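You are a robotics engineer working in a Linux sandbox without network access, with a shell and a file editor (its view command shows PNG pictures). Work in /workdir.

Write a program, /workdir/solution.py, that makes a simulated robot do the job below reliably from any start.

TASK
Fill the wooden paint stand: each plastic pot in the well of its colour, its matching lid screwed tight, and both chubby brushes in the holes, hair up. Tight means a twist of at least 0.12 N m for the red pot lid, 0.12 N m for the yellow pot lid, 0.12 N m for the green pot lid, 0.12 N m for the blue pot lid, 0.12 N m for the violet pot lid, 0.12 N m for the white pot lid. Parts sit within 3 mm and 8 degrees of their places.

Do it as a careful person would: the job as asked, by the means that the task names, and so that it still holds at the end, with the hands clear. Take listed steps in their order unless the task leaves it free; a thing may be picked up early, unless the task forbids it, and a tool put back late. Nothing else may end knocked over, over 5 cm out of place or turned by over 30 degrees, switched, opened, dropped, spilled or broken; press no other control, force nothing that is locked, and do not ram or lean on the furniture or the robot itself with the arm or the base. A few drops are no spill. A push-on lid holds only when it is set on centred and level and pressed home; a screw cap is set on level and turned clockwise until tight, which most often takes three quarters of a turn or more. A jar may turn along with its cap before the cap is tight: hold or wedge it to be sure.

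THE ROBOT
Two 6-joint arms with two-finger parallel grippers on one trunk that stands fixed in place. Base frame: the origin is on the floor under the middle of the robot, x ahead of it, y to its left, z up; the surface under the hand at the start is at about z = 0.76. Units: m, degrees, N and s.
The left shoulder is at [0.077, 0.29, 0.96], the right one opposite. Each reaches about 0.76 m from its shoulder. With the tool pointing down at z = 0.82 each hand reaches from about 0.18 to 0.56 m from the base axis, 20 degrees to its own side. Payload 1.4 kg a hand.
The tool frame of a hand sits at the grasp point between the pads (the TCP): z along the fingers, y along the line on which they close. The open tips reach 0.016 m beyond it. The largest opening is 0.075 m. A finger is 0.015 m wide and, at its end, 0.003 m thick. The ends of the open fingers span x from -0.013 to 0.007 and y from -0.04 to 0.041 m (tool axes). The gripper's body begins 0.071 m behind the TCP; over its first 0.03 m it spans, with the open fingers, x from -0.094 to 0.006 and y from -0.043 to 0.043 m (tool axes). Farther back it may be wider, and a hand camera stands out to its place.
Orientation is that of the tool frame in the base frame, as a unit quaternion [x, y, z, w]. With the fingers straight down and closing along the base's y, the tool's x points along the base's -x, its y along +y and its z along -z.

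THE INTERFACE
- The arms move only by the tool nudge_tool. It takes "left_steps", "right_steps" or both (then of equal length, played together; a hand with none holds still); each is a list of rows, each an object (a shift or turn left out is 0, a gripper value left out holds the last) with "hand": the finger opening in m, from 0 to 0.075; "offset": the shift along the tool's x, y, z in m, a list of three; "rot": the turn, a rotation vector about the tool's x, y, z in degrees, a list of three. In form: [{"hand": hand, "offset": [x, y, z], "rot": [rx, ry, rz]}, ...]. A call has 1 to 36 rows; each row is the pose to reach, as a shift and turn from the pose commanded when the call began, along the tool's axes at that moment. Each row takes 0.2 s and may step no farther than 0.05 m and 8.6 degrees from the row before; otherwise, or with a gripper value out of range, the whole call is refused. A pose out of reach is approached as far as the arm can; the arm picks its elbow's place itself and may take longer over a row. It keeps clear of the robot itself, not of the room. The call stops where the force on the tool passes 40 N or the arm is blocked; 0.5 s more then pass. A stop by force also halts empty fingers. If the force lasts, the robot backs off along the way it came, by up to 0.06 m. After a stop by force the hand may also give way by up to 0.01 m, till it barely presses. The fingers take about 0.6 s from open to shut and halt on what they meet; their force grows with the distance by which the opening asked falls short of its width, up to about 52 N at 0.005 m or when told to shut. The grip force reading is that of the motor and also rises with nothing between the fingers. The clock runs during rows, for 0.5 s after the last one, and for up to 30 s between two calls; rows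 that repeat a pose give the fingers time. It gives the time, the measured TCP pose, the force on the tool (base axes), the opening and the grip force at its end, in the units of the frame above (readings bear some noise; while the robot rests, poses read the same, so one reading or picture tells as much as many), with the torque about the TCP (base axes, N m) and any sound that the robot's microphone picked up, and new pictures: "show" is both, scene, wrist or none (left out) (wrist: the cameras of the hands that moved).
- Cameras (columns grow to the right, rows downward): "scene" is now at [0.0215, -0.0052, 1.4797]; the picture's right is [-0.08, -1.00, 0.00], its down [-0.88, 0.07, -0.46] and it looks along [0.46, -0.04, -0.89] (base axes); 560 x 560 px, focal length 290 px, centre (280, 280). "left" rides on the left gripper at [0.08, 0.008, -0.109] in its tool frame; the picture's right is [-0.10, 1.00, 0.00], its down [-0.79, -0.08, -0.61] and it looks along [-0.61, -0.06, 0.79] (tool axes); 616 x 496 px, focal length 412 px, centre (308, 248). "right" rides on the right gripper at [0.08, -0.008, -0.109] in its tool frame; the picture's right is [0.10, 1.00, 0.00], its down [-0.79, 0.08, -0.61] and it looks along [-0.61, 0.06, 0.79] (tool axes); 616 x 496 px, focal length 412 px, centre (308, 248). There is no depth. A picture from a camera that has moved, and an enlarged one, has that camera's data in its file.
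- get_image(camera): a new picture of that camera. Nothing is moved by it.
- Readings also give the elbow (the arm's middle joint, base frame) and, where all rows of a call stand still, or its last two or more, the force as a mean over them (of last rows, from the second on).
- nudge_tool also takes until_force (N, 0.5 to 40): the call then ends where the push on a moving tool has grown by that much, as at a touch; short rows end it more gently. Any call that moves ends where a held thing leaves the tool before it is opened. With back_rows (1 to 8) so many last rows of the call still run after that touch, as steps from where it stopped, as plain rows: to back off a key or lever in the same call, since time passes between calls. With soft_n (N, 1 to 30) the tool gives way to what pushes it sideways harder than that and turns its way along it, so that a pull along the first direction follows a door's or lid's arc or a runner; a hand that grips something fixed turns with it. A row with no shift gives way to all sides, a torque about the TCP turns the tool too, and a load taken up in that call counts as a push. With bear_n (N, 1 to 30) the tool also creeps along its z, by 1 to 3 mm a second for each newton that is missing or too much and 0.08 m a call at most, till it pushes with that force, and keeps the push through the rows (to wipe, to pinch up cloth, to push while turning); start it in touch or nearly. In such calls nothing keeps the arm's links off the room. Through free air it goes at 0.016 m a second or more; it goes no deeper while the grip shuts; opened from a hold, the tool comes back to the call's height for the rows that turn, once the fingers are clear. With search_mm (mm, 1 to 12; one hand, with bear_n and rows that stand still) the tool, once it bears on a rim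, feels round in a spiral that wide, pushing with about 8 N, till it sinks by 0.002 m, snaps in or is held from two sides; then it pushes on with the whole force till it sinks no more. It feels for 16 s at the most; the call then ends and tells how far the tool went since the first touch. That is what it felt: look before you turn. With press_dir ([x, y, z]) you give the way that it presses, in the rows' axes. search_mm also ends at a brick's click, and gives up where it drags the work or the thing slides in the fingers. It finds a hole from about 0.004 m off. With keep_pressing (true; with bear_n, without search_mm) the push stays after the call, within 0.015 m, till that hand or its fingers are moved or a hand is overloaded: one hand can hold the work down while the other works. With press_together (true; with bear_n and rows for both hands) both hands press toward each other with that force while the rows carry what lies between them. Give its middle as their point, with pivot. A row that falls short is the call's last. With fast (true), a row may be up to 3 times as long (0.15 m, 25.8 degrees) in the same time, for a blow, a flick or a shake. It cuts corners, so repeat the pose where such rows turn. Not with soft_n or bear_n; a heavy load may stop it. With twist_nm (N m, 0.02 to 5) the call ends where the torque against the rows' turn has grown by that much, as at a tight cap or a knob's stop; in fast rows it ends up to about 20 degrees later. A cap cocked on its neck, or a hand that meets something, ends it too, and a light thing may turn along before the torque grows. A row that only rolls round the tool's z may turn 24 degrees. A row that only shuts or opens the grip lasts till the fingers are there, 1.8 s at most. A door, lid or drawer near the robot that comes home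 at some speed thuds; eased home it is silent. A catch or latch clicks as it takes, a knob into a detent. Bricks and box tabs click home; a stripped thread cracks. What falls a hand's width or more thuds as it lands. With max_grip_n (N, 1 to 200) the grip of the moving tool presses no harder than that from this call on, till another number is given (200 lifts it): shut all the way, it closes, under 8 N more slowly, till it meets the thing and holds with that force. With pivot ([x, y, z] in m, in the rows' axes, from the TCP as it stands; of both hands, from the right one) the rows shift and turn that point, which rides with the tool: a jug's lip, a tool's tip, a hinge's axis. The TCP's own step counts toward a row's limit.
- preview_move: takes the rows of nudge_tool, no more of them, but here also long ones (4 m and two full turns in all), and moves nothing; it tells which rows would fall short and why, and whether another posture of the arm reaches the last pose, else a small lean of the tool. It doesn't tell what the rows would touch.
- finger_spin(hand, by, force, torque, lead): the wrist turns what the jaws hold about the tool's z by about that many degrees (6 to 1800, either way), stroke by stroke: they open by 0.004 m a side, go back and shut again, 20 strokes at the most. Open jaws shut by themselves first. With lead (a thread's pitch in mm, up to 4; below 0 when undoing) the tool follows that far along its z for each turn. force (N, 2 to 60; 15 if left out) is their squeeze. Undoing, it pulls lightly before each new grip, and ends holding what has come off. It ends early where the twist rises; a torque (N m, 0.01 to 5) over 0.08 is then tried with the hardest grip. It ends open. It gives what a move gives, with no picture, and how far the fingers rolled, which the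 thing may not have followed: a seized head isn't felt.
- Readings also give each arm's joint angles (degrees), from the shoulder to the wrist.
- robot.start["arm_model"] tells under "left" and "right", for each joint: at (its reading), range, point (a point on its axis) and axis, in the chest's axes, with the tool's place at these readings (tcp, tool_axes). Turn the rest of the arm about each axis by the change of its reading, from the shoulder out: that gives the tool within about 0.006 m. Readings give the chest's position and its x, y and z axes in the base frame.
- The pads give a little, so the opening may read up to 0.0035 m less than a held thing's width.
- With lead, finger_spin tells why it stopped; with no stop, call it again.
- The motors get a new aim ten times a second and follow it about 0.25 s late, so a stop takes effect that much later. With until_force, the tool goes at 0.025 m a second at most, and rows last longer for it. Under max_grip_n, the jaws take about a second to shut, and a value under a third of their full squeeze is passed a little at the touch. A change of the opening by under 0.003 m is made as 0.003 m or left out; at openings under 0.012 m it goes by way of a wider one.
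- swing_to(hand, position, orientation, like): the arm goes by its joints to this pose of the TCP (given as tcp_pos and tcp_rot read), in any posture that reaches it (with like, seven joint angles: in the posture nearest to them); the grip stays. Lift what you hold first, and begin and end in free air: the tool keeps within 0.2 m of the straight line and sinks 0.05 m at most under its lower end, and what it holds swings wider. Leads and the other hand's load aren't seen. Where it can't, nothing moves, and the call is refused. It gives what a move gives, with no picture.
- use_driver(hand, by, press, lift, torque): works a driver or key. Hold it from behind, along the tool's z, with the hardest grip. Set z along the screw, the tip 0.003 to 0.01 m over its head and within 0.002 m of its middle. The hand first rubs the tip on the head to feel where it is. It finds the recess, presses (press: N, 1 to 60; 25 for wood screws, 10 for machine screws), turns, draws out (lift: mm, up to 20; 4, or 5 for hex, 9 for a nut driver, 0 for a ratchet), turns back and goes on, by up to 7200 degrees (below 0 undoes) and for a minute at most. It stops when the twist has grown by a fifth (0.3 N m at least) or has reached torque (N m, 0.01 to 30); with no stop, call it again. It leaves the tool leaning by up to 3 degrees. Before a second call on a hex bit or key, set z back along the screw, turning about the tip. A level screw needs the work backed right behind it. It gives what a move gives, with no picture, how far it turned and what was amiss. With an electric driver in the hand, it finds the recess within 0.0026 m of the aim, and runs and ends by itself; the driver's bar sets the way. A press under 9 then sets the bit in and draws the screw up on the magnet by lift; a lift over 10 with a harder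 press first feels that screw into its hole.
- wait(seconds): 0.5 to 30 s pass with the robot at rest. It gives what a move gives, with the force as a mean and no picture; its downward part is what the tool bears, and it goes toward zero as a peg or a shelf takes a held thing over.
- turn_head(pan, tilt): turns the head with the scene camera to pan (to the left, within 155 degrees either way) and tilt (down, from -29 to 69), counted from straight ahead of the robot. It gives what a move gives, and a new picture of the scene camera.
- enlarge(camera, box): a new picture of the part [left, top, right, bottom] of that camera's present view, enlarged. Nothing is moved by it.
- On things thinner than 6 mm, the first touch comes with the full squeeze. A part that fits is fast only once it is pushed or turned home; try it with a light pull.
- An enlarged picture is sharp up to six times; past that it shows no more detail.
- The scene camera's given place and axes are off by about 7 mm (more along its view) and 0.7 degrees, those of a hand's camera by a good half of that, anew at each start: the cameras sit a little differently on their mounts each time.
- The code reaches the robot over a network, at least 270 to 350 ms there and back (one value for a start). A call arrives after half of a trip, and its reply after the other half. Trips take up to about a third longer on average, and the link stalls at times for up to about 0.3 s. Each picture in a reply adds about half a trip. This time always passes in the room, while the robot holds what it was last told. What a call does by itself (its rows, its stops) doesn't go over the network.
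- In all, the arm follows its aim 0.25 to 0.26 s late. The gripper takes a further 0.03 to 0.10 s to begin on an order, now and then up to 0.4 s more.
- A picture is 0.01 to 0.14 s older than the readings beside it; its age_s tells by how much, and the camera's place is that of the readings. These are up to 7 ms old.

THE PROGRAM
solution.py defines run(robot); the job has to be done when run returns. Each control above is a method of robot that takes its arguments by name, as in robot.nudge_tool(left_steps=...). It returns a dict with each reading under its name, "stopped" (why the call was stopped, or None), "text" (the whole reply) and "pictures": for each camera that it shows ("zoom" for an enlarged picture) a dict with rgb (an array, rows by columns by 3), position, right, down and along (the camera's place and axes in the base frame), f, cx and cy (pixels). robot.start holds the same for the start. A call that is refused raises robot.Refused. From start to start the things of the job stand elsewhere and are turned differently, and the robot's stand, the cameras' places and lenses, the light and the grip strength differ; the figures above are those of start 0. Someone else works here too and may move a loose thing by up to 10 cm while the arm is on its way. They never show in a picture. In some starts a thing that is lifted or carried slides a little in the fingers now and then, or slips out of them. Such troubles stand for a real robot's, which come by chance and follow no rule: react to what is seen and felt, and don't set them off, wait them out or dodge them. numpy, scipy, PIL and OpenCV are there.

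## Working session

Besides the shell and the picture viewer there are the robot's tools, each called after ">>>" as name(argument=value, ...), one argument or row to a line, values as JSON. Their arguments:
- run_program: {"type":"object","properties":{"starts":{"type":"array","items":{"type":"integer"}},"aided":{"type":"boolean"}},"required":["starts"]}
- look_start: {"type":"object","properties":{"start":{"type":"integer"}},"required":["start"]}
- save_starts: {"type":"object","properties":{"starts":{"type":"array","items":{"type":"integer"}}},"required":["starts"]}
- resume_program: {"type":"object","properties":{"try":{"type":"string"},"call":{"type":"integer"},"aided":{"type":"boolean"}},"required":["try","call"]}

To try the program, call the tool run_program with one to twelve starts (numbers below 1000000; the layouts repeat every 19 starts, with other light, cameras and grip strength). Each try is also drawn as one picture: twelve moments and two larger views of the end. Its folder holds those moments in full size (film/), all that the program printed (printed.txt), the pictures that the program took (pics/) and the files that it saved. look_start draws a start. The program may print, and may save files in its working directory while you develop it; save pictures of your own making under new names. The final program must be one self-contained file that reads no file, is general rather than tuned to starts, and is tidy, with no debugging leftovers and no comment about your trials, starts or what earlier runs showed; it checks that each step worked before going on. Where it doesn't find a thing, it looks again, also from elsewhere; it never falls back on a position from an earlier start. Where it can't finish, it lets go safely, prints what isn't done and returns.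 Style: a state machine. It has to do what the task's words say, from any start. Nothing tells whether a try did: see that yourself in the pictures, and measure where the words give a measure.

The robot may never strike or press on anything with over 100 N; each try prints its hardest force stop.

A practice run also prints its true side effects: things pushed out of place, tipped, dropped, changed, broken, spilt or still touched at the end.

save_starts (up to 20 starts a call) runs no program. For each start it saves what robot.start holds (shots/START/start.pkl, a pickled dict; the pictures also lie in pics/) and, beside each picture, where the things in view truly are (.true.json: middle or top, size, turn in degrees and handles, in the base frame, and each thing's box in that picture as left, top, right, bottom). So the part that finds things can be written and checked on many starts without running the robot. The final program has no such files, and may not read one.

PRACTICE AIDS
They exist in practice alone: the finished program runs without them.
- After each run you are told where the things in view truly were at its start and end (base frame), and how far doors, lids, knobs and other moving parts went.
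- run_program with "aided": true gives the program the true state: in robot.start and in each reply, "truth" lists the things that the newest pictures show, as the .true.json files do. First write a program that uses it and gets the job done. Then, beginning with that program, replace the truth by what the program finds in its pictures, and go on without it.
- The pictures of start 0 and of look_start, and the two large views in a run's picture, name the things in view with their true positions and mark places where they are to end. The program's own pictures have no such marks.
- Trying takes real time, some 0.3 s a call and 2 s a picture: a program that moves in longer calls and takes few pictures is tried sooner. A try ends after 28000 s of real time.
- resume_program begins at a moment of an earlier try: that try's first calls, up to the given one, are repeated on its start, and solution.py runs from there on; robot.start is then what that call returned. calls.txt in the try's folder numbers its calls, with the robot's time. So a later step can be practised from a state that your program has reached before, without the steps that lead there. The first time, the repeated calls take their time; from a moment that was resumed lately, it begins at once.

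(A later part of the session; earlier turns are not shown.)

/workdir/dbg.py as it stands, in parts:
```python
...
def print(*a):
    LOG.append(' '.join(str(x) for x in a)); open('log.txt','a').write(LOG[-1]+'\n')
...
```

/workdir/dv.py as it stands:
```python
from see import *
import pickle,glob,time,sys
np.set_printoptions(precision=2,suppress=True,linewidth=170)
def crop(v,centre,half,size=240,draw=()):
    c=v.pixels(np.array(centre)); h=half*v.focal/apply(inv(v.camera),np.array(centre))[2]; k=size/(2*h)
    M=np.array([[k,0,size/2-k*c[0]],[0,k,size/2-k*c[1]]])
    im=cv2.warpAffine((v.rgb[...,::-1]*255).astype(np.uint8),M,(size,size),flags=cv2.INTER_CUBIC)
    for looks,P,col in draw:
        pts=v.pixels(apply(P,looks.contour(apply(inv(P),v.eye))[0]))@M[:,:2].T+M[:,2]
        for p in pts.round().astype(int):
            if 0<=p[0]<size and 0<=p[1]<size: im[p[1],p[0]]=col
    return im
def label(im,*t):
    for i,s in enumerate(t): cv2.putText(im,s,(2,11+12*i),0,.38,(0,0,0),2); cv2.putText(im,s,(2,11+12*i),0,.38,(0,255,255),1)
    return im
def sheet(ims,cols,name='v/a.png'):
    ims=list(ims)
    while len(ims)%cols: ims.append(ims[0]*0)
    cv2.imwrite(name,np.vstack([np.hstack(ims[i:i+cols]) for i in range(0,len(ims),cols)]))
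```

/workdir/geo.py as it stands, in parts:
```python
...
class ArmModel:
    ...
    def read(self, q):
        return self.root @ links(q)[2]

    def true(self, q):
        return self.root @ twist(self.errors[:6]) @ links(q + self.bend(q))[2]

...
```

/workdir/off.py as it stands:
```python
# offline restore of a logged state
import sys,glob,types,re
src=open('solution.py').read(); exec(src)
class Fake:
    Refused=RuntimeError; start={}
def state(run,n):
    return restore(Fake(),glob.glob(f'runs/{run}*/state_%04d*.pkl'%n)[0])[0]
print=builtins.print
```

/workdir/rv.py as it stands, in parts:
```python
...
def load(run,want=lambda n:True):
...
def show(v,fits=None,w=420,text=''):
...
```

View /workdir/v/a.png

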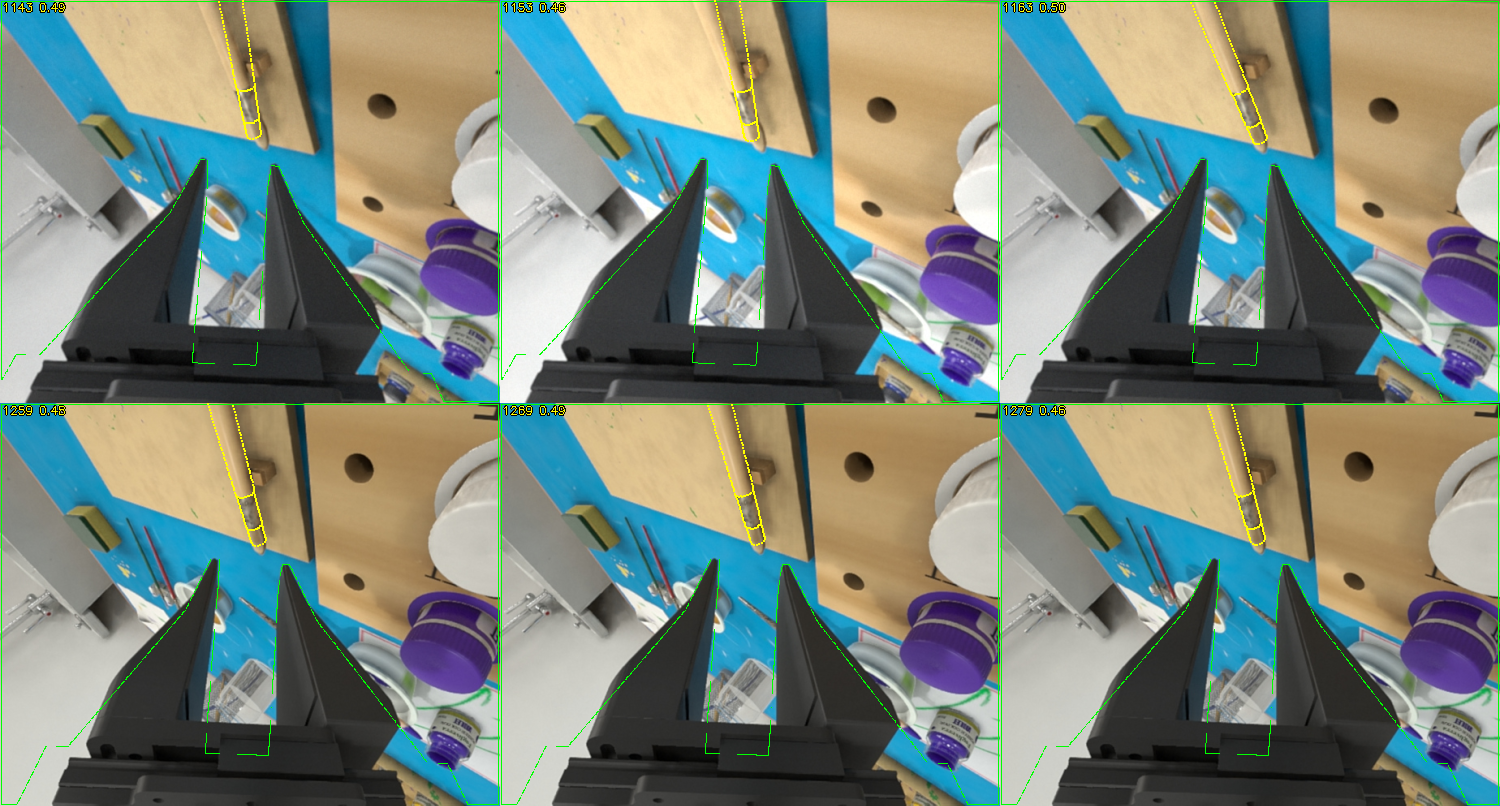

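```bash
cd /workdir && for s in 1 11 10 16 15 4; do echo "== $s"; grep -B3 -A1 "^trouble" runs/037_start$s/log.txt | cut -c1-170 | head -24; done
```

```text
== 1
  #1191 INSERT left chubby brush True [-0.2 -0.2 -1.8] tilt 0.5 grip [38.8  2.6 27. ] lean -60/0.1 w 10.1 beside [0. 0.]
  SEATED chubby brush off [1.3 0.5 1. ] tilt 0
#1195 inspect_brush chubby brush t=2423 real=1770
trouble: the stand is not where it was
#1200 recover chubby brush t=2440 real=1775
== 11
#985 survey yellow t=1727 real=1379
  lost []
#988 stage_pot blue t=1727 real=1383
trouble: the blue pot is not where it was
#993 recover blue t=1742 real=1390
--
  #1509 INSERT right chubby brush True [ 0.6  0.9 -0.2] tilt 1.8 grip [43.8 -0.6 11.3] lean -82/0.0 w 10.2 beside [0. 0.]
  SEATED chubby brush off [1.2 0.1 1. ] tilt 0
#1513 inspect_brush chubby brush t=2595 real=1843
trouble: the stand is not where it was
#1516 recover chubby brush t=2601 real=1846
== 10
#456 survey green t=953 real=950
  lost []
#459 stage_pot violet t=953 real=969
trouble: the violet pot is not where it was
#464 recover violet t=971 real=981
--
  #1206 take left chubby brush grip [ 0.  -0.   6.3] lean 52/0.0 w 10.9
  #1206 met at [-120.8   -2.1  868.9] axis [-0.7  0.5  0.5]
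  #1217 anchor [-0.2 -0.8  0.2] [ 0.1  0.1 -0.2]
trouble: the right arm finds no free way
#1217 recover chubby brush t=2458 real=1702
--
  lost []
#1224 plant_brush chubby brush t=2478 real=1713
  #1232 anchor [ 0.1 -0.6 -0.2] [ 0.1  0.  -0.2]
trouble: the right arm finds no free way
#1232 recover chubby brush t=2504 real=1726
--
  lost []
#1239 plant_brush chubby brush t=2524 real=1738
  #1247 anchor [-0.4 -0.5  0. ] [ 0.1  0.  -0.1]
trouble: the right arm finds no free way
#1247 recover chubby brush t=2550 real=1751
== 16
  #1408 held left chubby brush 2 moved [3.2 2.7 2.1] 1.2 deg m0.75 err [ 0.1  1.3 -4.2] tilt 59/60
  #1415 take right chubby brush grip [16.6  0.  42. ] lean -23/-0.0 w 10.4
  #1415 met at [-59.3 -29.5 871.7] axis [ 0.3 -0.8  0.5]
trouble: the left arm finds no free way
#1423 recover chubby brush t=2789 real=1907
== 15
  #74 held left red pot 1 moved [-2.6 -0.  -1.8] 12.5 deg m0.93 err [-1.9  0.5  0.2] tilt 84/82
  #77 held left red pot 2 moved [-2.9 -0.7 -1.7] 13.0 deg m0.86 err [-2.  0.  1.] tilt 83/82
  #77 take right red pot False
trouble: the red pot has turned in the left hand
#77 recover red t=213 real=321
--
  #91 held left red pot 1 moved [-2.7  0.4 -1.7] 12.6 deg m0.92 err [-1.   0.6  0.4] tilt 84/82
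  #94 held left red pot 2 moved [-3.2 -0.5 -1.7] 13.0 deg m0.85 err [-1.2  0.1  1.2] tilt 84/82
  #94 take right red pot False
trouble: the red pot has turned in the left hand
#94 recover red t=263 real=396
--
  #107 held left red pot 1 moved [-0.4 -2.5  1.4] 16.0 deg m0.75 err [-5.1 -3.7  1. ] tilt 87/86
  #110 held left red pot 2 moved [-3.2 -0.4 -0.9] 14.1 deg m0.79 err [-0.7 -0.3  0.5] tilt 88/86
  #110 take right red pot False
trouble: the red pot has turned in the left hand
#110 recover red t=313 real=463
--
#1251 survey red t=2501 real=1792
  lost []
#1254 plant_brush chubby brush t=2501 real=1798
trouble: the chubby brush is not where it was
#1259 recover chubby brush t=2516 real=1804
#1259 survey chubby brush t=2516 real=1804
== 4
```

```bash
cd /workdir && grep -h -E "INSERT.*jar|trouble" runs/037_start6/log.txt | cut -c1-170; echo; cat runs/037_start*/log.txt | grep "INSERT.*jar" | awk '{print $6}' | sort | uniq -c;  cat runs/037_start*/log.txt | grep "INSERT.*lid" | awk '{print $6}' | sort | uniq -c; cat runs/037_start*/log.txt | grep "INSERT.*brush" | awk '{print $6}' | sort | uniq -c
```

```text
  #319 INSERT left red jar False [-4.9  0.1 23.6] tilt 1.1 grip [ 9.4  0.4 20.1] lean -41/-0.6 w 35.6 beside [-0.1 -2. ]
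  #378 INSERT left red jar False [-3.7  1.6 24.3] tilt 0.8 grip [ 9.5  0.4 20.1] lean -41/-0.7 w 35.6 beside [-0.1 -2. ]
trouble: the red jar does not go into its well
  #398 INSERT left red jar True [-0.5 -0.2  2.6] tilt 0.5 grip [ 9.6  0.4 20.1] lean -41/-0.5 w 35.6 beside [0. 0.]
  #652 INSERT right green jar False [-0.8 -3.3 26.5] tilt 0.9 grip [ 8.7  0.1 22.2] lean -41/-0.0 w 35.6 beside [ 1.1 -1.7]
  #705 INSERT right green jar False [-2.8 -2.1 23.2] tilt 1.2 grip [ 8.5  0.1 22.5] lean -41/-0.2 w 35.6 beside [ 1.1 -1.7]
trouble: the green jar does not go into its well
  #771 INSERT right green jar False [-2.4 -0.9 26.4] tilt 0.9 grip [ 8.6  0.1 22.5] lean -42/-0.0 w 35.6 beside [2.  0.1]
  #820 INSERT right green jar True [-0.8  0.4 -0.4] tilt 0.5 grip [ 8.6  0.1 22.5] lean -42/-0.0 w 35.6 beside [-2.  -0.1]
  #1026 INSERT right violet jar True [ 1.5 -0.2 -1.7] tilt 0.2 grip [ 6.9  0.4 20. ] lean -30/0.4 w 35.6 beside [0. 0.]
  #1231 INSERT left yellow jar True [ 1.2  0.  -1.5] tilt 0.4 grip [ 6.8  0.  21.9] lean -21/0.5 w 35.6 beside [0. 0.]
  #1447 INSERT right blue jar True [ 1.3  0.7 -2.4] tilt 0.6 grip [ 3.4  0.4 24.1] lean -21/-0.6 w 35.6 beside [0. 0.]
  #1707 INSERT right white jar True [ 0.   0.5 -1.7] tilt 0.8 grip [ 3.  -0.1 31.4] lean 1/1.1 w 35.3 beside [0. 0.]
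END #1886 t=3417 real=2329 done 8 troubles 2

     17 False
     64 True
     64 True
     22 True
```

```bash
cd /workdir && grep -E "INSERT.*jar False" runs/037_start*/log.txt | cut -c10-150; sed -n '/#24[0-9] /,/#405 /p' runs/037_start6/log.txt | cut -c1-170 | head -50
```

```text
start12/log.txt:  #1529 INSERT left white jar False [-1.7  2.5 27.4] tilt 0.4 grip [ 0.2  0.  26. ] lean 3/0.5 w 34.3 beside [2.  0.2]
start12/log.txt:  #1587 INSERT left white jar False [-2.7  2.1 29.1] tilt 0.9 grip [ 1.3  0.2 24.2] lean 7/0.4 w 34.3 beside [2.  0.2]
start12/log.txt:  #1657 INSERT left white jar False [-0.6  2.1 31.7] tilt 0.1 grip [ 1.4  0.  23.9] lean 7/0.6 w 34.3 beside [-1.8  0.8]
start12/log.txt:  #1723 INSERT left white jar False [ 0.8  1.8 32.1] tilt 0.5 grip [ 1.3  0.2 23.8] lean 8/0.5 w 34.3 beside [-1.8  0.8]
start12/log.txt:  #1800 INSERT left white jar False [ 0.5  1.6 32.6] tilt 0.4 grip [ 1.2  0.  23.9] lean 8/0.4 w 34.3 beside [-1.9  0.5]
start12/log.txt:  #1864 INSERT left white jar False [ 0.6  3.5 30.3] tilt 0.1 grip [ 0.9  0.1 23.8] lean 9/0.1 w 34.3 beside [-1.9  0.5]
start12/log.txt:  #1948 INSERT left white jar False [ 2.1  1.8 33.4] tilt 0.2 grip [ 0.8  0.  23.9] lean 9/0.1 w 34.3 beside [-1.9  0.5]
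start12/log.txt:  #2044 INSERT left white jar False [-1.5  2.2 28.4] tilt 0.4 grip [ 0.7  0.2 23.9] lean 9/0.2 w 34.3 beside [-1.9  0.5]
start12/log.txt:  #2260 INSERT left white jar False [-1.2  1.9 28.8] tilt 0.6 grip [-1.  -0.2 22.7] lean -1/0.7 w 34.7 beside [ 1.8 -0.8]
start12/log.txt:  #2350 INSERT left white jar False [-2.3  2.2 26.7] tilt 0.7 grip [-1.1 -0.1 22.9] lean -1/0.1 w 34.7 beside [ 1.8 -0.8]
start12/log.txt:  #2433 INSERT left white jar False [-0.4  2.  30.1] tilt 0.8 grip [-1.  -0.3 22.8] lean -1/0.3 w 34.7 beside [ 1.8 -0.8]
start12/log.txt:  #2511 INSERT left white jar False [ 1.7  0.6 32.1] tilt 0.2 grip [-1.  -0.1 22.8] lean -1/0.1 w 34.7 beside [ 1.8 -0.8]
start6/log.txt:  #319 INSERT left red jar False [-4.9  0.1 23.6] tilt 1.1 grip [ 9.4  0.4 20.1] lean -41/-0.6 w 35.6 beside [-0.1 -2. ]
start6/log.txt:  #378 INSERT left red jar False [-3.7  1.6 24.3] tilt 0.8 grip [ 9.5  0.4 20.1] lean -41/-0.7 w 35.6 beside [-0.1 -2. ]
start6/log.txt:  #652 INSERT right green jar False [-0.8 -3.3 26.5] tilt 0.9 grip [ 8.7  0.1 22.2] lean -41/-0.0 w 35.6 beside [ 1.1 -1.7]
start6/log.txt:  #705 INSERT right green jar False [-2.8 -2.1 23.2] tilt 1.2 grip [ 8.5  0.1 22.5] lean -41/-0.2 w 35.6 beside [ 1.1 -1.7]
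start6/log.txt:  #771 INSERT right green jar False [-2.4 -0.9 26.4] tilt 0.9 grip [ 8.6  0.1 22.5] lean -42/-0.0 w 35.6 beside [2.  0.1]
```

```bash
cd /workdir && cat > t32.py <<'E'
from rv import *
import sys
ims=[]
for a in sys.argv[1:]:
    run,ns=a.split(':'); ns=[int(x) for x in ns.split(',')]
    V=load(run+'/',lambda n:n in ns)
    for n in ns:
        if n in V: ims.append(show(V[n],w=460,text=run[-7:]+' '+str(n)))
h=max(i.shape[0] for i in ims)
sheet([np.pad(i,((0,h-i.shape[0]),(0,0),(0,0))) for i in ims],3)
E
python3 t32.py 037_start1:1200 037_start11:1516,993 037_start10:464
```

```text
Traceback (most recent call last):
  File "/workdir/t32.py", line 6, in <module>
    V=load(run+'/',lambda n:n in ns)
  File "/workdir/rv.py", line 5, in load
    for n,(cam,f,c,op,im,fits) in pickle.load(open(glob.glob(f'runs/{run}*')[0]+'/views.pkl','rb')).items():
                                              ~~~~^^^^^^^^^^^^^^^^^^^^^^^^^^^^^^^^^^^^^^^^^^^^^^^^
NotADirectoryError: [Errno 20] Not a directory: 'runs/037_start1/state_1135_survey.pkl/views.pkl'
```

View /workdir/v/a.png

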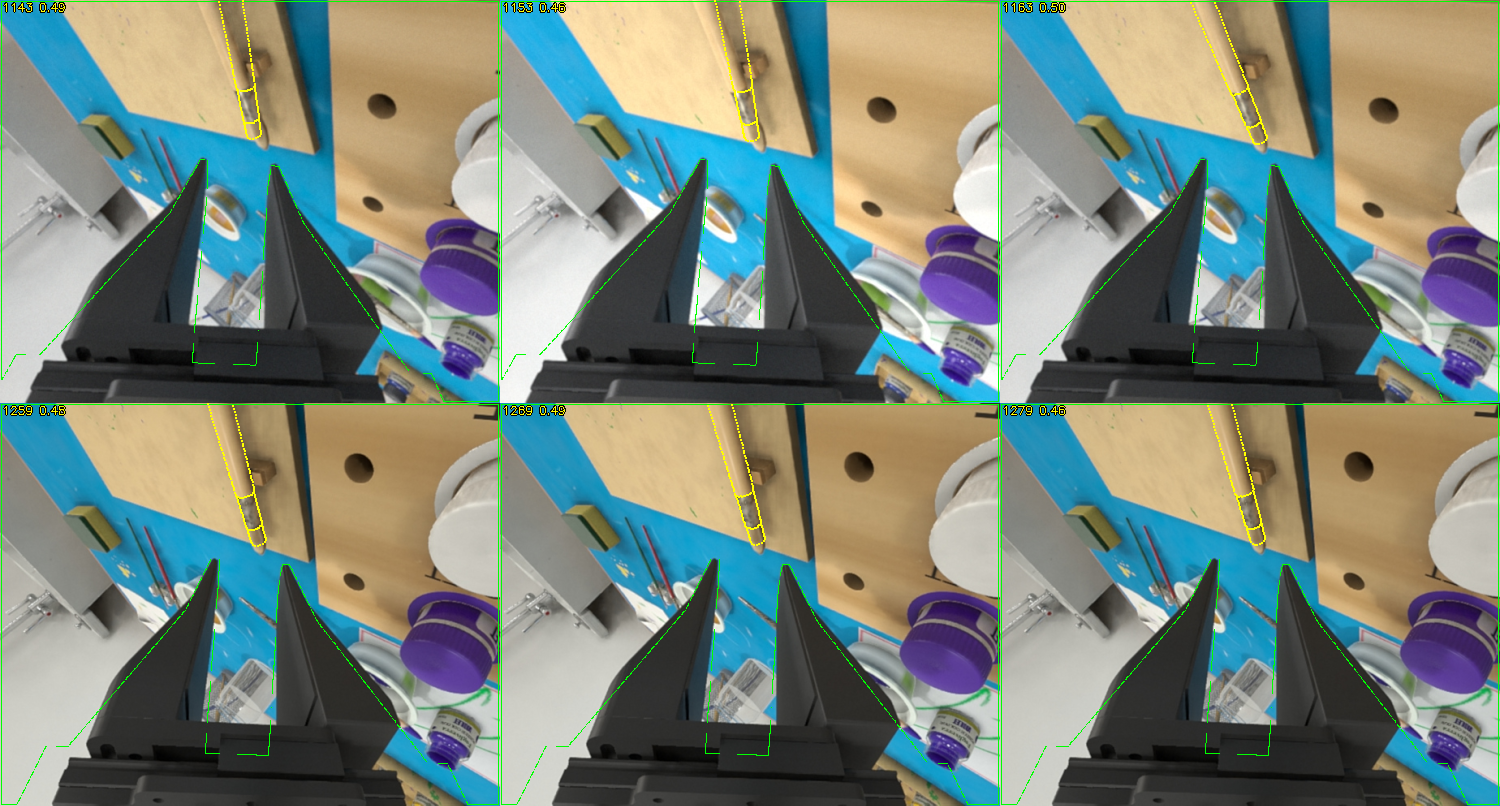

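```bash
cd /workdir && sed -i "s#glob.glob(f'runs/{run}\*')\[0\]#f'runs/{run}'#g" rv.py && sed -i "s#run+'/'#run#" t32.py && sed -i "s#runs/{run}\*/state#runs/{run}/state#" off.py && python3 t32.py 037_start1:1200 037_start11:1516,993 037_start10:464; grep -n -A14 "^#2[3-6][0-9] seat_jar" runs/037_start6/log.txt | cut -c1-170;  grep -A14 "seat_jar green" runs/037_start6/log.txt | cut -c1-170 | head -30
```

```text
#558 seat_jar green t=1059 real=1090
  #562 held right green jar 1 moved [-0.  -0.1  0. ] 0.3 deg m0.83 err [-0.6  1.6 -2.1] tilt 0/0
  #568 down right [430.    3.4 779. ]
  #574 rest green jar 1 [430.3   2.9 778.1] m0.83 err [ 0.2 -0.6 -0.9] tilt 0/0
  #577 rest green jar 2 [429.9   4.  779. ] m0.71 err [-0.2  0.4 -0. ] tilt 0/0
  #584 take right green jar grip [ 9.8 -0.  21.3] lean -38/-0.0 w 35.6
  #587 held right green jar 1 moved [-1.2  0.1  0.8] 3.1 deg m0.72 err [ 1.1 -1.3  0.1] tilt 3/1
  #590 held right green jar 1 moved [0.  0.  0.1] 0.2 deg m0.68 err [ 0.3 -2.6  0.6] tilt 0/3
  #592 anchor [-1.3  2.3 -0.6] [0.1 0.  0.3]
  #652 INSERT right green jar False [-0.8 -3.3 26.5] tilt 0.9 grip [ 8.7  0.1 22.2] lean -41/-0.0 w 35.6 beside [ 1.1 -1.7]
  #655 held right green jar 1 moved [-0.2 -0.   0.3] 0.7 deg m0.63 err [ 0.  -0.4  0.3] tilt 2/1
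  #657 anchor [-0.5  0.5 -1.1] [0.1 0.1 0. ]
  #705 INSERT right green jar False [-2.8 -2.1 23.2] tilt 1.2 grip [ 8.5  0.1 22.5] lean -41/-0.2 w 35.6 beside [ 1.1 -1.7]
trouble: the green jar does not go into its well
#706 recover green t=1303 real=1212
--
#711 seat_jar green t=1311 real=1226
  #715 held right green jar 1 moved [ 0.  0. -0.] 0.4 deg m0.75 err [-1.1  0.7 -0.4] tilt 1/2
  #717 anchor [ 0.  -0.6 -0.6] [ 0.  -0.  -0.2]
  #771 INSERT right green jar False [-2.4 -0.9 26.4] tilt 0.9 grip [ 8.6  0.1 22.5] lean -42/-0.0 w 35.6 beside [2.  0.1]
  #774 held right green jar 1 moved [ 0. -0.  0.] 0.1 deg m0.73 err [-0.7  0.2  0.4] tilt 1/2
  #776 anchor [-0.3 -0.3 -0.7] [ 0.   0.1 -0. ]
  #820 INSERT right green jar True [-0.8  0.4 -0.4] tilt 0.5 grip [ 8.6  0.1 22.5] lean -42/-0.0 w 35.6 beside [-2.  -0.1]
  SEATED green jar off [ 0. -0.  0.] tilt 0
#823 inspect_jar green t=1492 real=1333
  INSPECT green jar 0.67 [-1.2  0.4 -0.1] tilt 0.5
#826 survey green t=1500 real=1336
  lost []
#829 stage_pot violet t=1500 real=1342
  #834 rest violet pot 1 [477.9 276.8 788. ] m0.90 err [0.8 1.2 1. ] tilt 0/0
```

View /workdir/v/a.png

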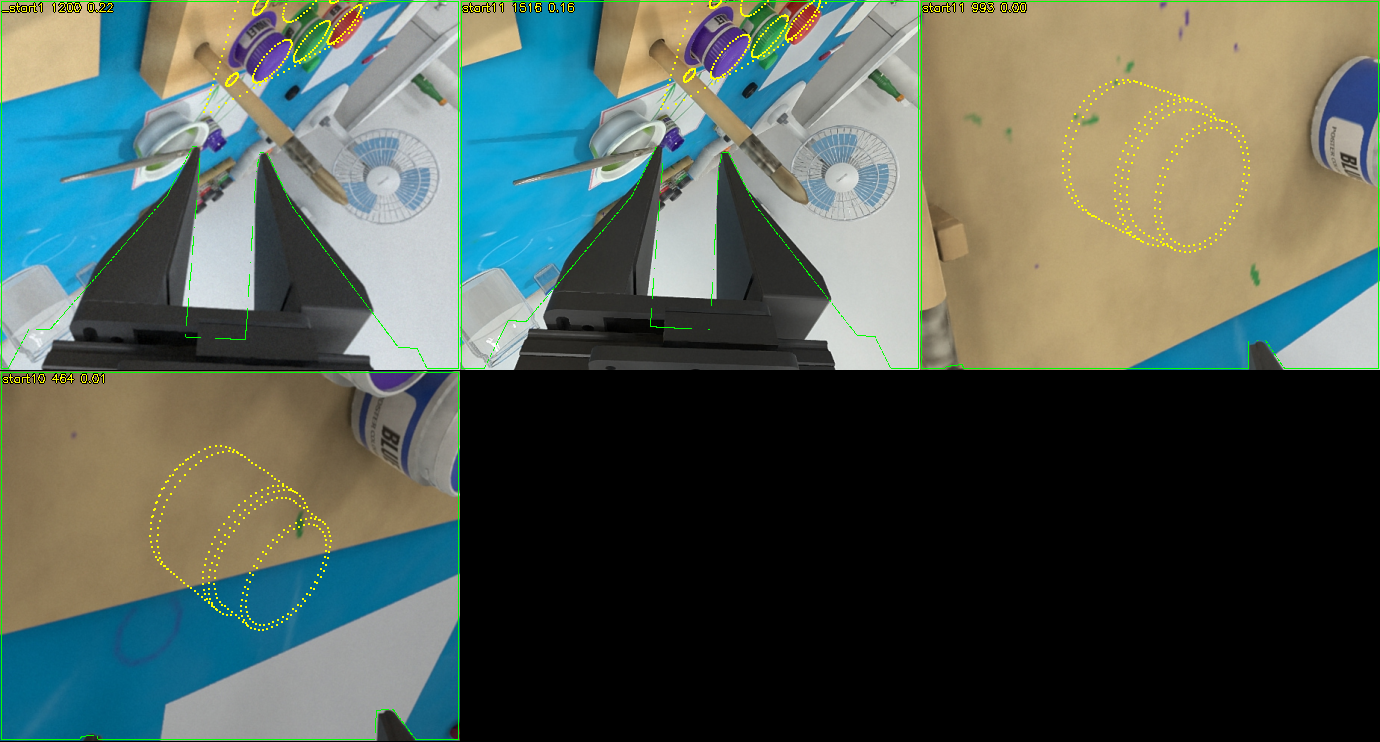

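```bash
cd /workdir && cat t29.py; cat ds.py | head -40; cat t30.py; cat ed.py; ls shots | wc -l
```

```text
from rv import *
for run in sorted(glob.glob('runs/03[67]_start*')):
    V=load(run[5:]+'/'[:0] if not run.endswith('start1') else run[5:]+'/../'+run[5:],lambda n:n<=50) if 0 else None
    V={}
    for n,(cam,f,c,op,im,fits) in pickle.load(open(run+'/views.pkl','rb')).items():
        fs=[x for x in fits if x[0]=='stand' and x[2]>.7]
        if n>50 or not fs: continue
        v=View(dict(rgb=cv2.imdecode(im,1)[...,::-1],f=f,cx=c[0]+.5,cy=c[1]+.5),cam); v.open=(cv2.imdecode(op,0)>0).astype(np.float32)
        st=fs[-1][1]
        def col(p):
            px=v.pixels(apply(st,p))[None]; return np.median(v.sample(v.rgb,px)[0][v.sample(v.open,px)[0]>.9],0)
        V.setdefault('H' if n<9 else 'L' if n<=29 else 'R',[]).append(np.r_[col(circle(.0222)+[*WELLS['white'],0]),col(np.vstack([circle(.03)+[*w,0] for w in WELLS.values()]))])
    out=''
    for k,a in V.items():
        a=np.array(a); r=np.c_[a[:,0]/a[:,1],a[:,2]/a[:,1],a[:,1],a[:,3]/a[:,4],a[:,5]/a[:,4],a[:,4]]
        out+=' %s %s'%(k,' '.join('%.2f'%x for x in np.median(r,0)))+' sd%.2f'%r[:,[3,4]].std(0).max()
    print(run[5:].replace('_start','_'),out)
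from rv import *
def dataset(run='029'):
    out=[]
    for d in sorted(glob.glob(f'runs/{run}_*')):
        V=load(d[5:])
        for c in pickle.load(open(d+'/data.pkl','rb')):
            if c['truth'] is None: continue
            c['v']=[V[n] for n in c['views']]; c['run']=d[9:]; c['c']=np.array(c['truth']['centre'])+c['off']; out.append(c)
    return out
import pickle,glob,numpy as np,cv2
R=[]
for d in sorted(glob.glob('shots/*')):
    P=pickle.load(open(d+'/start.pkl','rb'))['pictures']
    for k,p in P.items():
        im=p['rgb'].astype(np.float32)/255; h,s,v=cv2.split(cv2.cvtColor(im,cv2.COLOR_RGB2HSV))
        t=(abs(h-196)<25)&(s>.5); w=(abs((h-35+180)%360-180)<30)&(s>.2)&(s<.7)&(v>.25)
        c=np.median(im[w],0); g=im.mean(2); lap=np.abs(cv2.Laplacian(g,-1))
        R.append((d[6:],k,c[0]/c[1],c[2]/c[1],c[1],np.median(im[t],0)[2]/np.median(im[t],0)[1],np.median(lap[t])*100,np.percentile(lap,99.5),(im.max(2)>.99).mean()))
for k in ('scene','left','right'):
    A=[r for r in R if r[1]==k]; a=np.array([r[2:] for r in A])
    print(k,len(A),'\n lo',a.min(0).round(2),[A[i][0] for i in a.argmin(0)],'\n md',np.median(a,0).round(2),'\n hi',a.max(0).round(2),[A[i][0] for i in a.argmax(0)], 'casts',[A[i][0] for i in np.flatnonzero(abs(a[:,0]-np.median(a[:,0]))>.09)])
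class Ed:
    def __init__(s,f): s.f=f; s.s=open(f).read()
    def __enter__(s): return s
    def __call__(s,a,b):
        assert s.s.count(a)==1,(s.f,s.s.count(a),a)
        s.s=s.s.replace(a,b)
    def between(s,a,b,new):
        i=s.s.index(a); j=s.s.index(b,i); s.s=s.s[:i]+new+s.s[j:]
    def __exit__(s,*e):
        if e[0] is None: open(s.f,'w').write(s.s)
79
```

```bash
cd /workdir && python3 t29.py; python3 t30.py; ls shots/13; python3 -c "
import json,glob
print(glob.glob('shots/13/pics/*'));print(open(glob.glob('shots/13/pics/*scene.true.json')[0]).read()[:600])"
```

```text
036_0  H 0.99 0.94 0.79 1.17 0.68 0.58 sd0.00 L 0.98 0.97 0.82 1.17 0.70 0.57 sd0.01 R nan nan nan 1.16 0.70 0.56 sd0.01
036_11  H 0.98 0.97 0.89 1.16 0.70 0.64 sd0.00 L 1.00 0.97 0.86 1.20 0.70 0.65 sd0.01 R 0.99 0.97 0.87 1.18 0.70 0.64 sd0.01
036_18  H 0.99 0.97 0.80 1.17 0.70 0.59 sd0.00 L 1.00 0.97 0.86 1.18 0.70 0.64 sd0.01 R 0.98 0.98 0.87 1.16 0.70 0.62 sd0.00
036_2  H 1.01 0.98 0.76 1.21 0.71 0.54 sd0.00 L 1.02 0.98 0.78 1.21 0.70 0.58 sd0.01 R 1.00 0.98 0.90 1.19 0.71 0.63 sd0.01
036_4  H 1.01 0.98 0.85 1.21 0.72 0.62 sd0.00 L 1.00 0.98 0.99 1.19 0.72 0.74 sd0.01 R 1.00 0.98 0.75 1.20 0.70 0.54 sd0.01
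036_5  H 0.99 0.98 0.94 1.18 0.72 0.69 sd0.00 L 1.00 0.97 0.82 1.19 0.70 0.60 sd0.01 R nan nan nan 1.17 0.70 0.61 sd0.01
036_6  H 1.02 0.95 0.89 1.21 0.69 0.65 sd0.00 L 1.02 0.96 0.82 1.21 0.69 0.63 sd0.01 R 0.98 0.98 0.88 1.18 0.70 0.63 sd0.00
036_7  H 1.01 0.96 0.84 1.21 0.70 0.62 sd0.00 L 0.97 1.00 0.94 1.15 0.72 0.70 sd0.01 R 0.98 0.97 0.86 1.17 0.70 0.62 sd0.01
037_1  H 1.00 0.98 0.92 1.19 0.72 0.66 sd0.00 L 1.00 0.98 0.85 1.19 0.71 0.60 sd0.01 R 0.98 1.01 0.84 1.18 0.73 0.62 sd0.00
037_10  H 0.95 0.99 0.81 1.13 0.72 0.58 sd0.00 L 1.02 0.95 0.69 1.22 0.68 0.50 sd0.01 R 0.98 0.99 0.81 1.16 0.71 0.54 sd0.01
037_11  H 0.98 0.97 0.89 1.16 0.71 0.63 sd0.01 L 1.00 0.96 0.86 1.20 0.70 0.65 sd0.01 R 0.99 0.97 0.87 1.18 0.70 0.64 sd0.00
037_12  H 0.99 0.98 0.72 1.19 0.71 0.51 sd0.00 L 0.95 1.00 0.74 1.14 0.72 0.55 sd0.01 R 0.99 0.98 0.75 1.19 0.71 0.53 sd0.01
037_13  H 1.03 0.96 0.80 1.22 0.69 0.57 sd0.00 L nan nan nan 1.48 0.62 0.54 sd0.01 R 0.99 0.97 0.76 1.18 0.69 0.55 sd0.00
037_15  H 1.03 0.94 0.75 1.23 0.68 0.55 sd0.00 L 1.01 0.96 0.82 1.20 0.69 0.58 sd0.01 R nan nan nan 1.20 0.68 0.57 sd0.01
037_16  H 1.00 0.96 0.84 1.18 0.70 0.62 sd0.00 L 1.00 0.99 0.85 1.19 0.72 0.67 sd0.01 R 0.97 0.97 0.87 1.15 0.70 0.64 sd0.01
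037_3  H 1.03 0.96 0.88 1.22 0.70 0.64 sd0.00 L 0.99 0.97 0.86 1.17 0.71 0.64 sd0.01 R 0.96 1.00 0.89 1.13 0.72 0.65 sd0.00
037_4  H 1.02 0.99 0.85 1.21 0.72 0.62 sd0.00 L 1.00 0.98 0.99 1.19 0.72 0.74 sd0.01 R 1.01 0.98 0.74 1.20 0.71 0.53 sd0.01
037_6  H 1.02 0.95 0.89 1.21 0.69 0.65 sd0.00 L 1.02 0.96 0.82 1.21 0.70 0.63 sd0.00 R 0.98 0.98 0.88 1.18 0.70 0.63 sd0.01
037_8  H 0.99 0.99 0.90 1.17 0.74 0.66 sd0.01 L 0.99 1.01 0.90 1.17 0.74 0.67 sd0.01 R 1.01 0.98 0.87 1.19 0.72 0.65 sd0.00
037_9  H 1.03 0.93 0.82 1.24 0.68 0.58 sd0.00 L 0.99 0.97 0.67 1.19 0.69 0.48 sd0.01 R 0.96 0.97 0.86 1.15 0.69 0.59 sd0.01
scene 79 
 lo [1.11 0.7  0.33 1.24 0.78 0.25 0.  ] ['1012', '0', '1028', '1036', '1018', '1028', '1000'] 
 md [1.18 0.74 0.41 1.34 1.44 0.53 0.  ] 
 hi [1.23 0.85 0.59 1.42 2.61 0.97 0.02] ['1030', '1036', '1052', '1011', '6', '3', '1052'] casts []
left 79 
 lo [1.08 0.66 0.43 1.2  0.52 0.1  0.  ] ['1003', '13', '1056', '13', '4', '1039', '0'] 
 md [1.16 0.71 0.56 1.33 1.05 0.38 0.  ] 
 hi [1.4  0.78 0.68 1.43 1.96 0.98 0.08] ['13', '1045', '1036', '1011', '1030', '1010', '1032'] casts ['1013', '13', '6']
right 79 
 lo [1.09 0.64 0.47 1.18 0.52 0.11 0.  ] ['1031', '1032', '1051', '1038', '15', '1002', '1'] 
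 md [1.16 0.71 0.6  1.32 1.05 0.37 0.  ] 
 hi [1.28 0.77 0.88 1.4  2.09 0.89 0.4 ] ['1013', '1009', '1038', '1012', '18', '3', '1038'] casts ['1013']
pics
start.pkl
['shots/13/pics/000_scene.png', 'shots/13/pics/000_left.json', 'shots/13/pics/000_left.png', 'shots/13/pics/000_scene.json', 'shots/13/pics/000_scene.true.json', 'shots/13/pics/000_right.true.json', 'shots/13/pics/000_right.png', 'shots/13/pics/000_left.true.json', 'shots/13/pics/000_right.json']
{"time_s": 0.0, "things": [{"name": "red paint pot", "centre": [0.496, 0.281, 0.787], "size": [0.036, 0.036, 0.038], "yaw": 68.0, "tilt": 0, "foot_top_z": [0.768, 0.806], "box": [161, 317, 175, 330]}, {"name": "yellow paint pot", "centre": [0.379, 0.307, 0.787], "size": [0.036, 0.036, 0.038], "yaw": -141.0, "tilt": 0, "foot_top_z": [0.768, 0.806], "box": [149, 350, 165, 365]}, {"name": "green paint pot", "centre": [0.455, 0.149, 0.787], "size": [0.036, 0.036, 0.038], "yaw": 150.0, "tilt": 0, "foot_top_z": [0.768, 0.806], "box": [201, 319, 213, 333]}, {"name": "blue paint pot", "centre": [0.517
numpy/_core/fromnumeric.py:3860: RuntimeWarning: Mean of empty slice.
  return _methods._mean(a, axis=axis, dtype=dtype,
numpy/_core/_methods.py:136: RuntimeWarning: invalid value encountered in divide
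  ret = um.true_divide(
```

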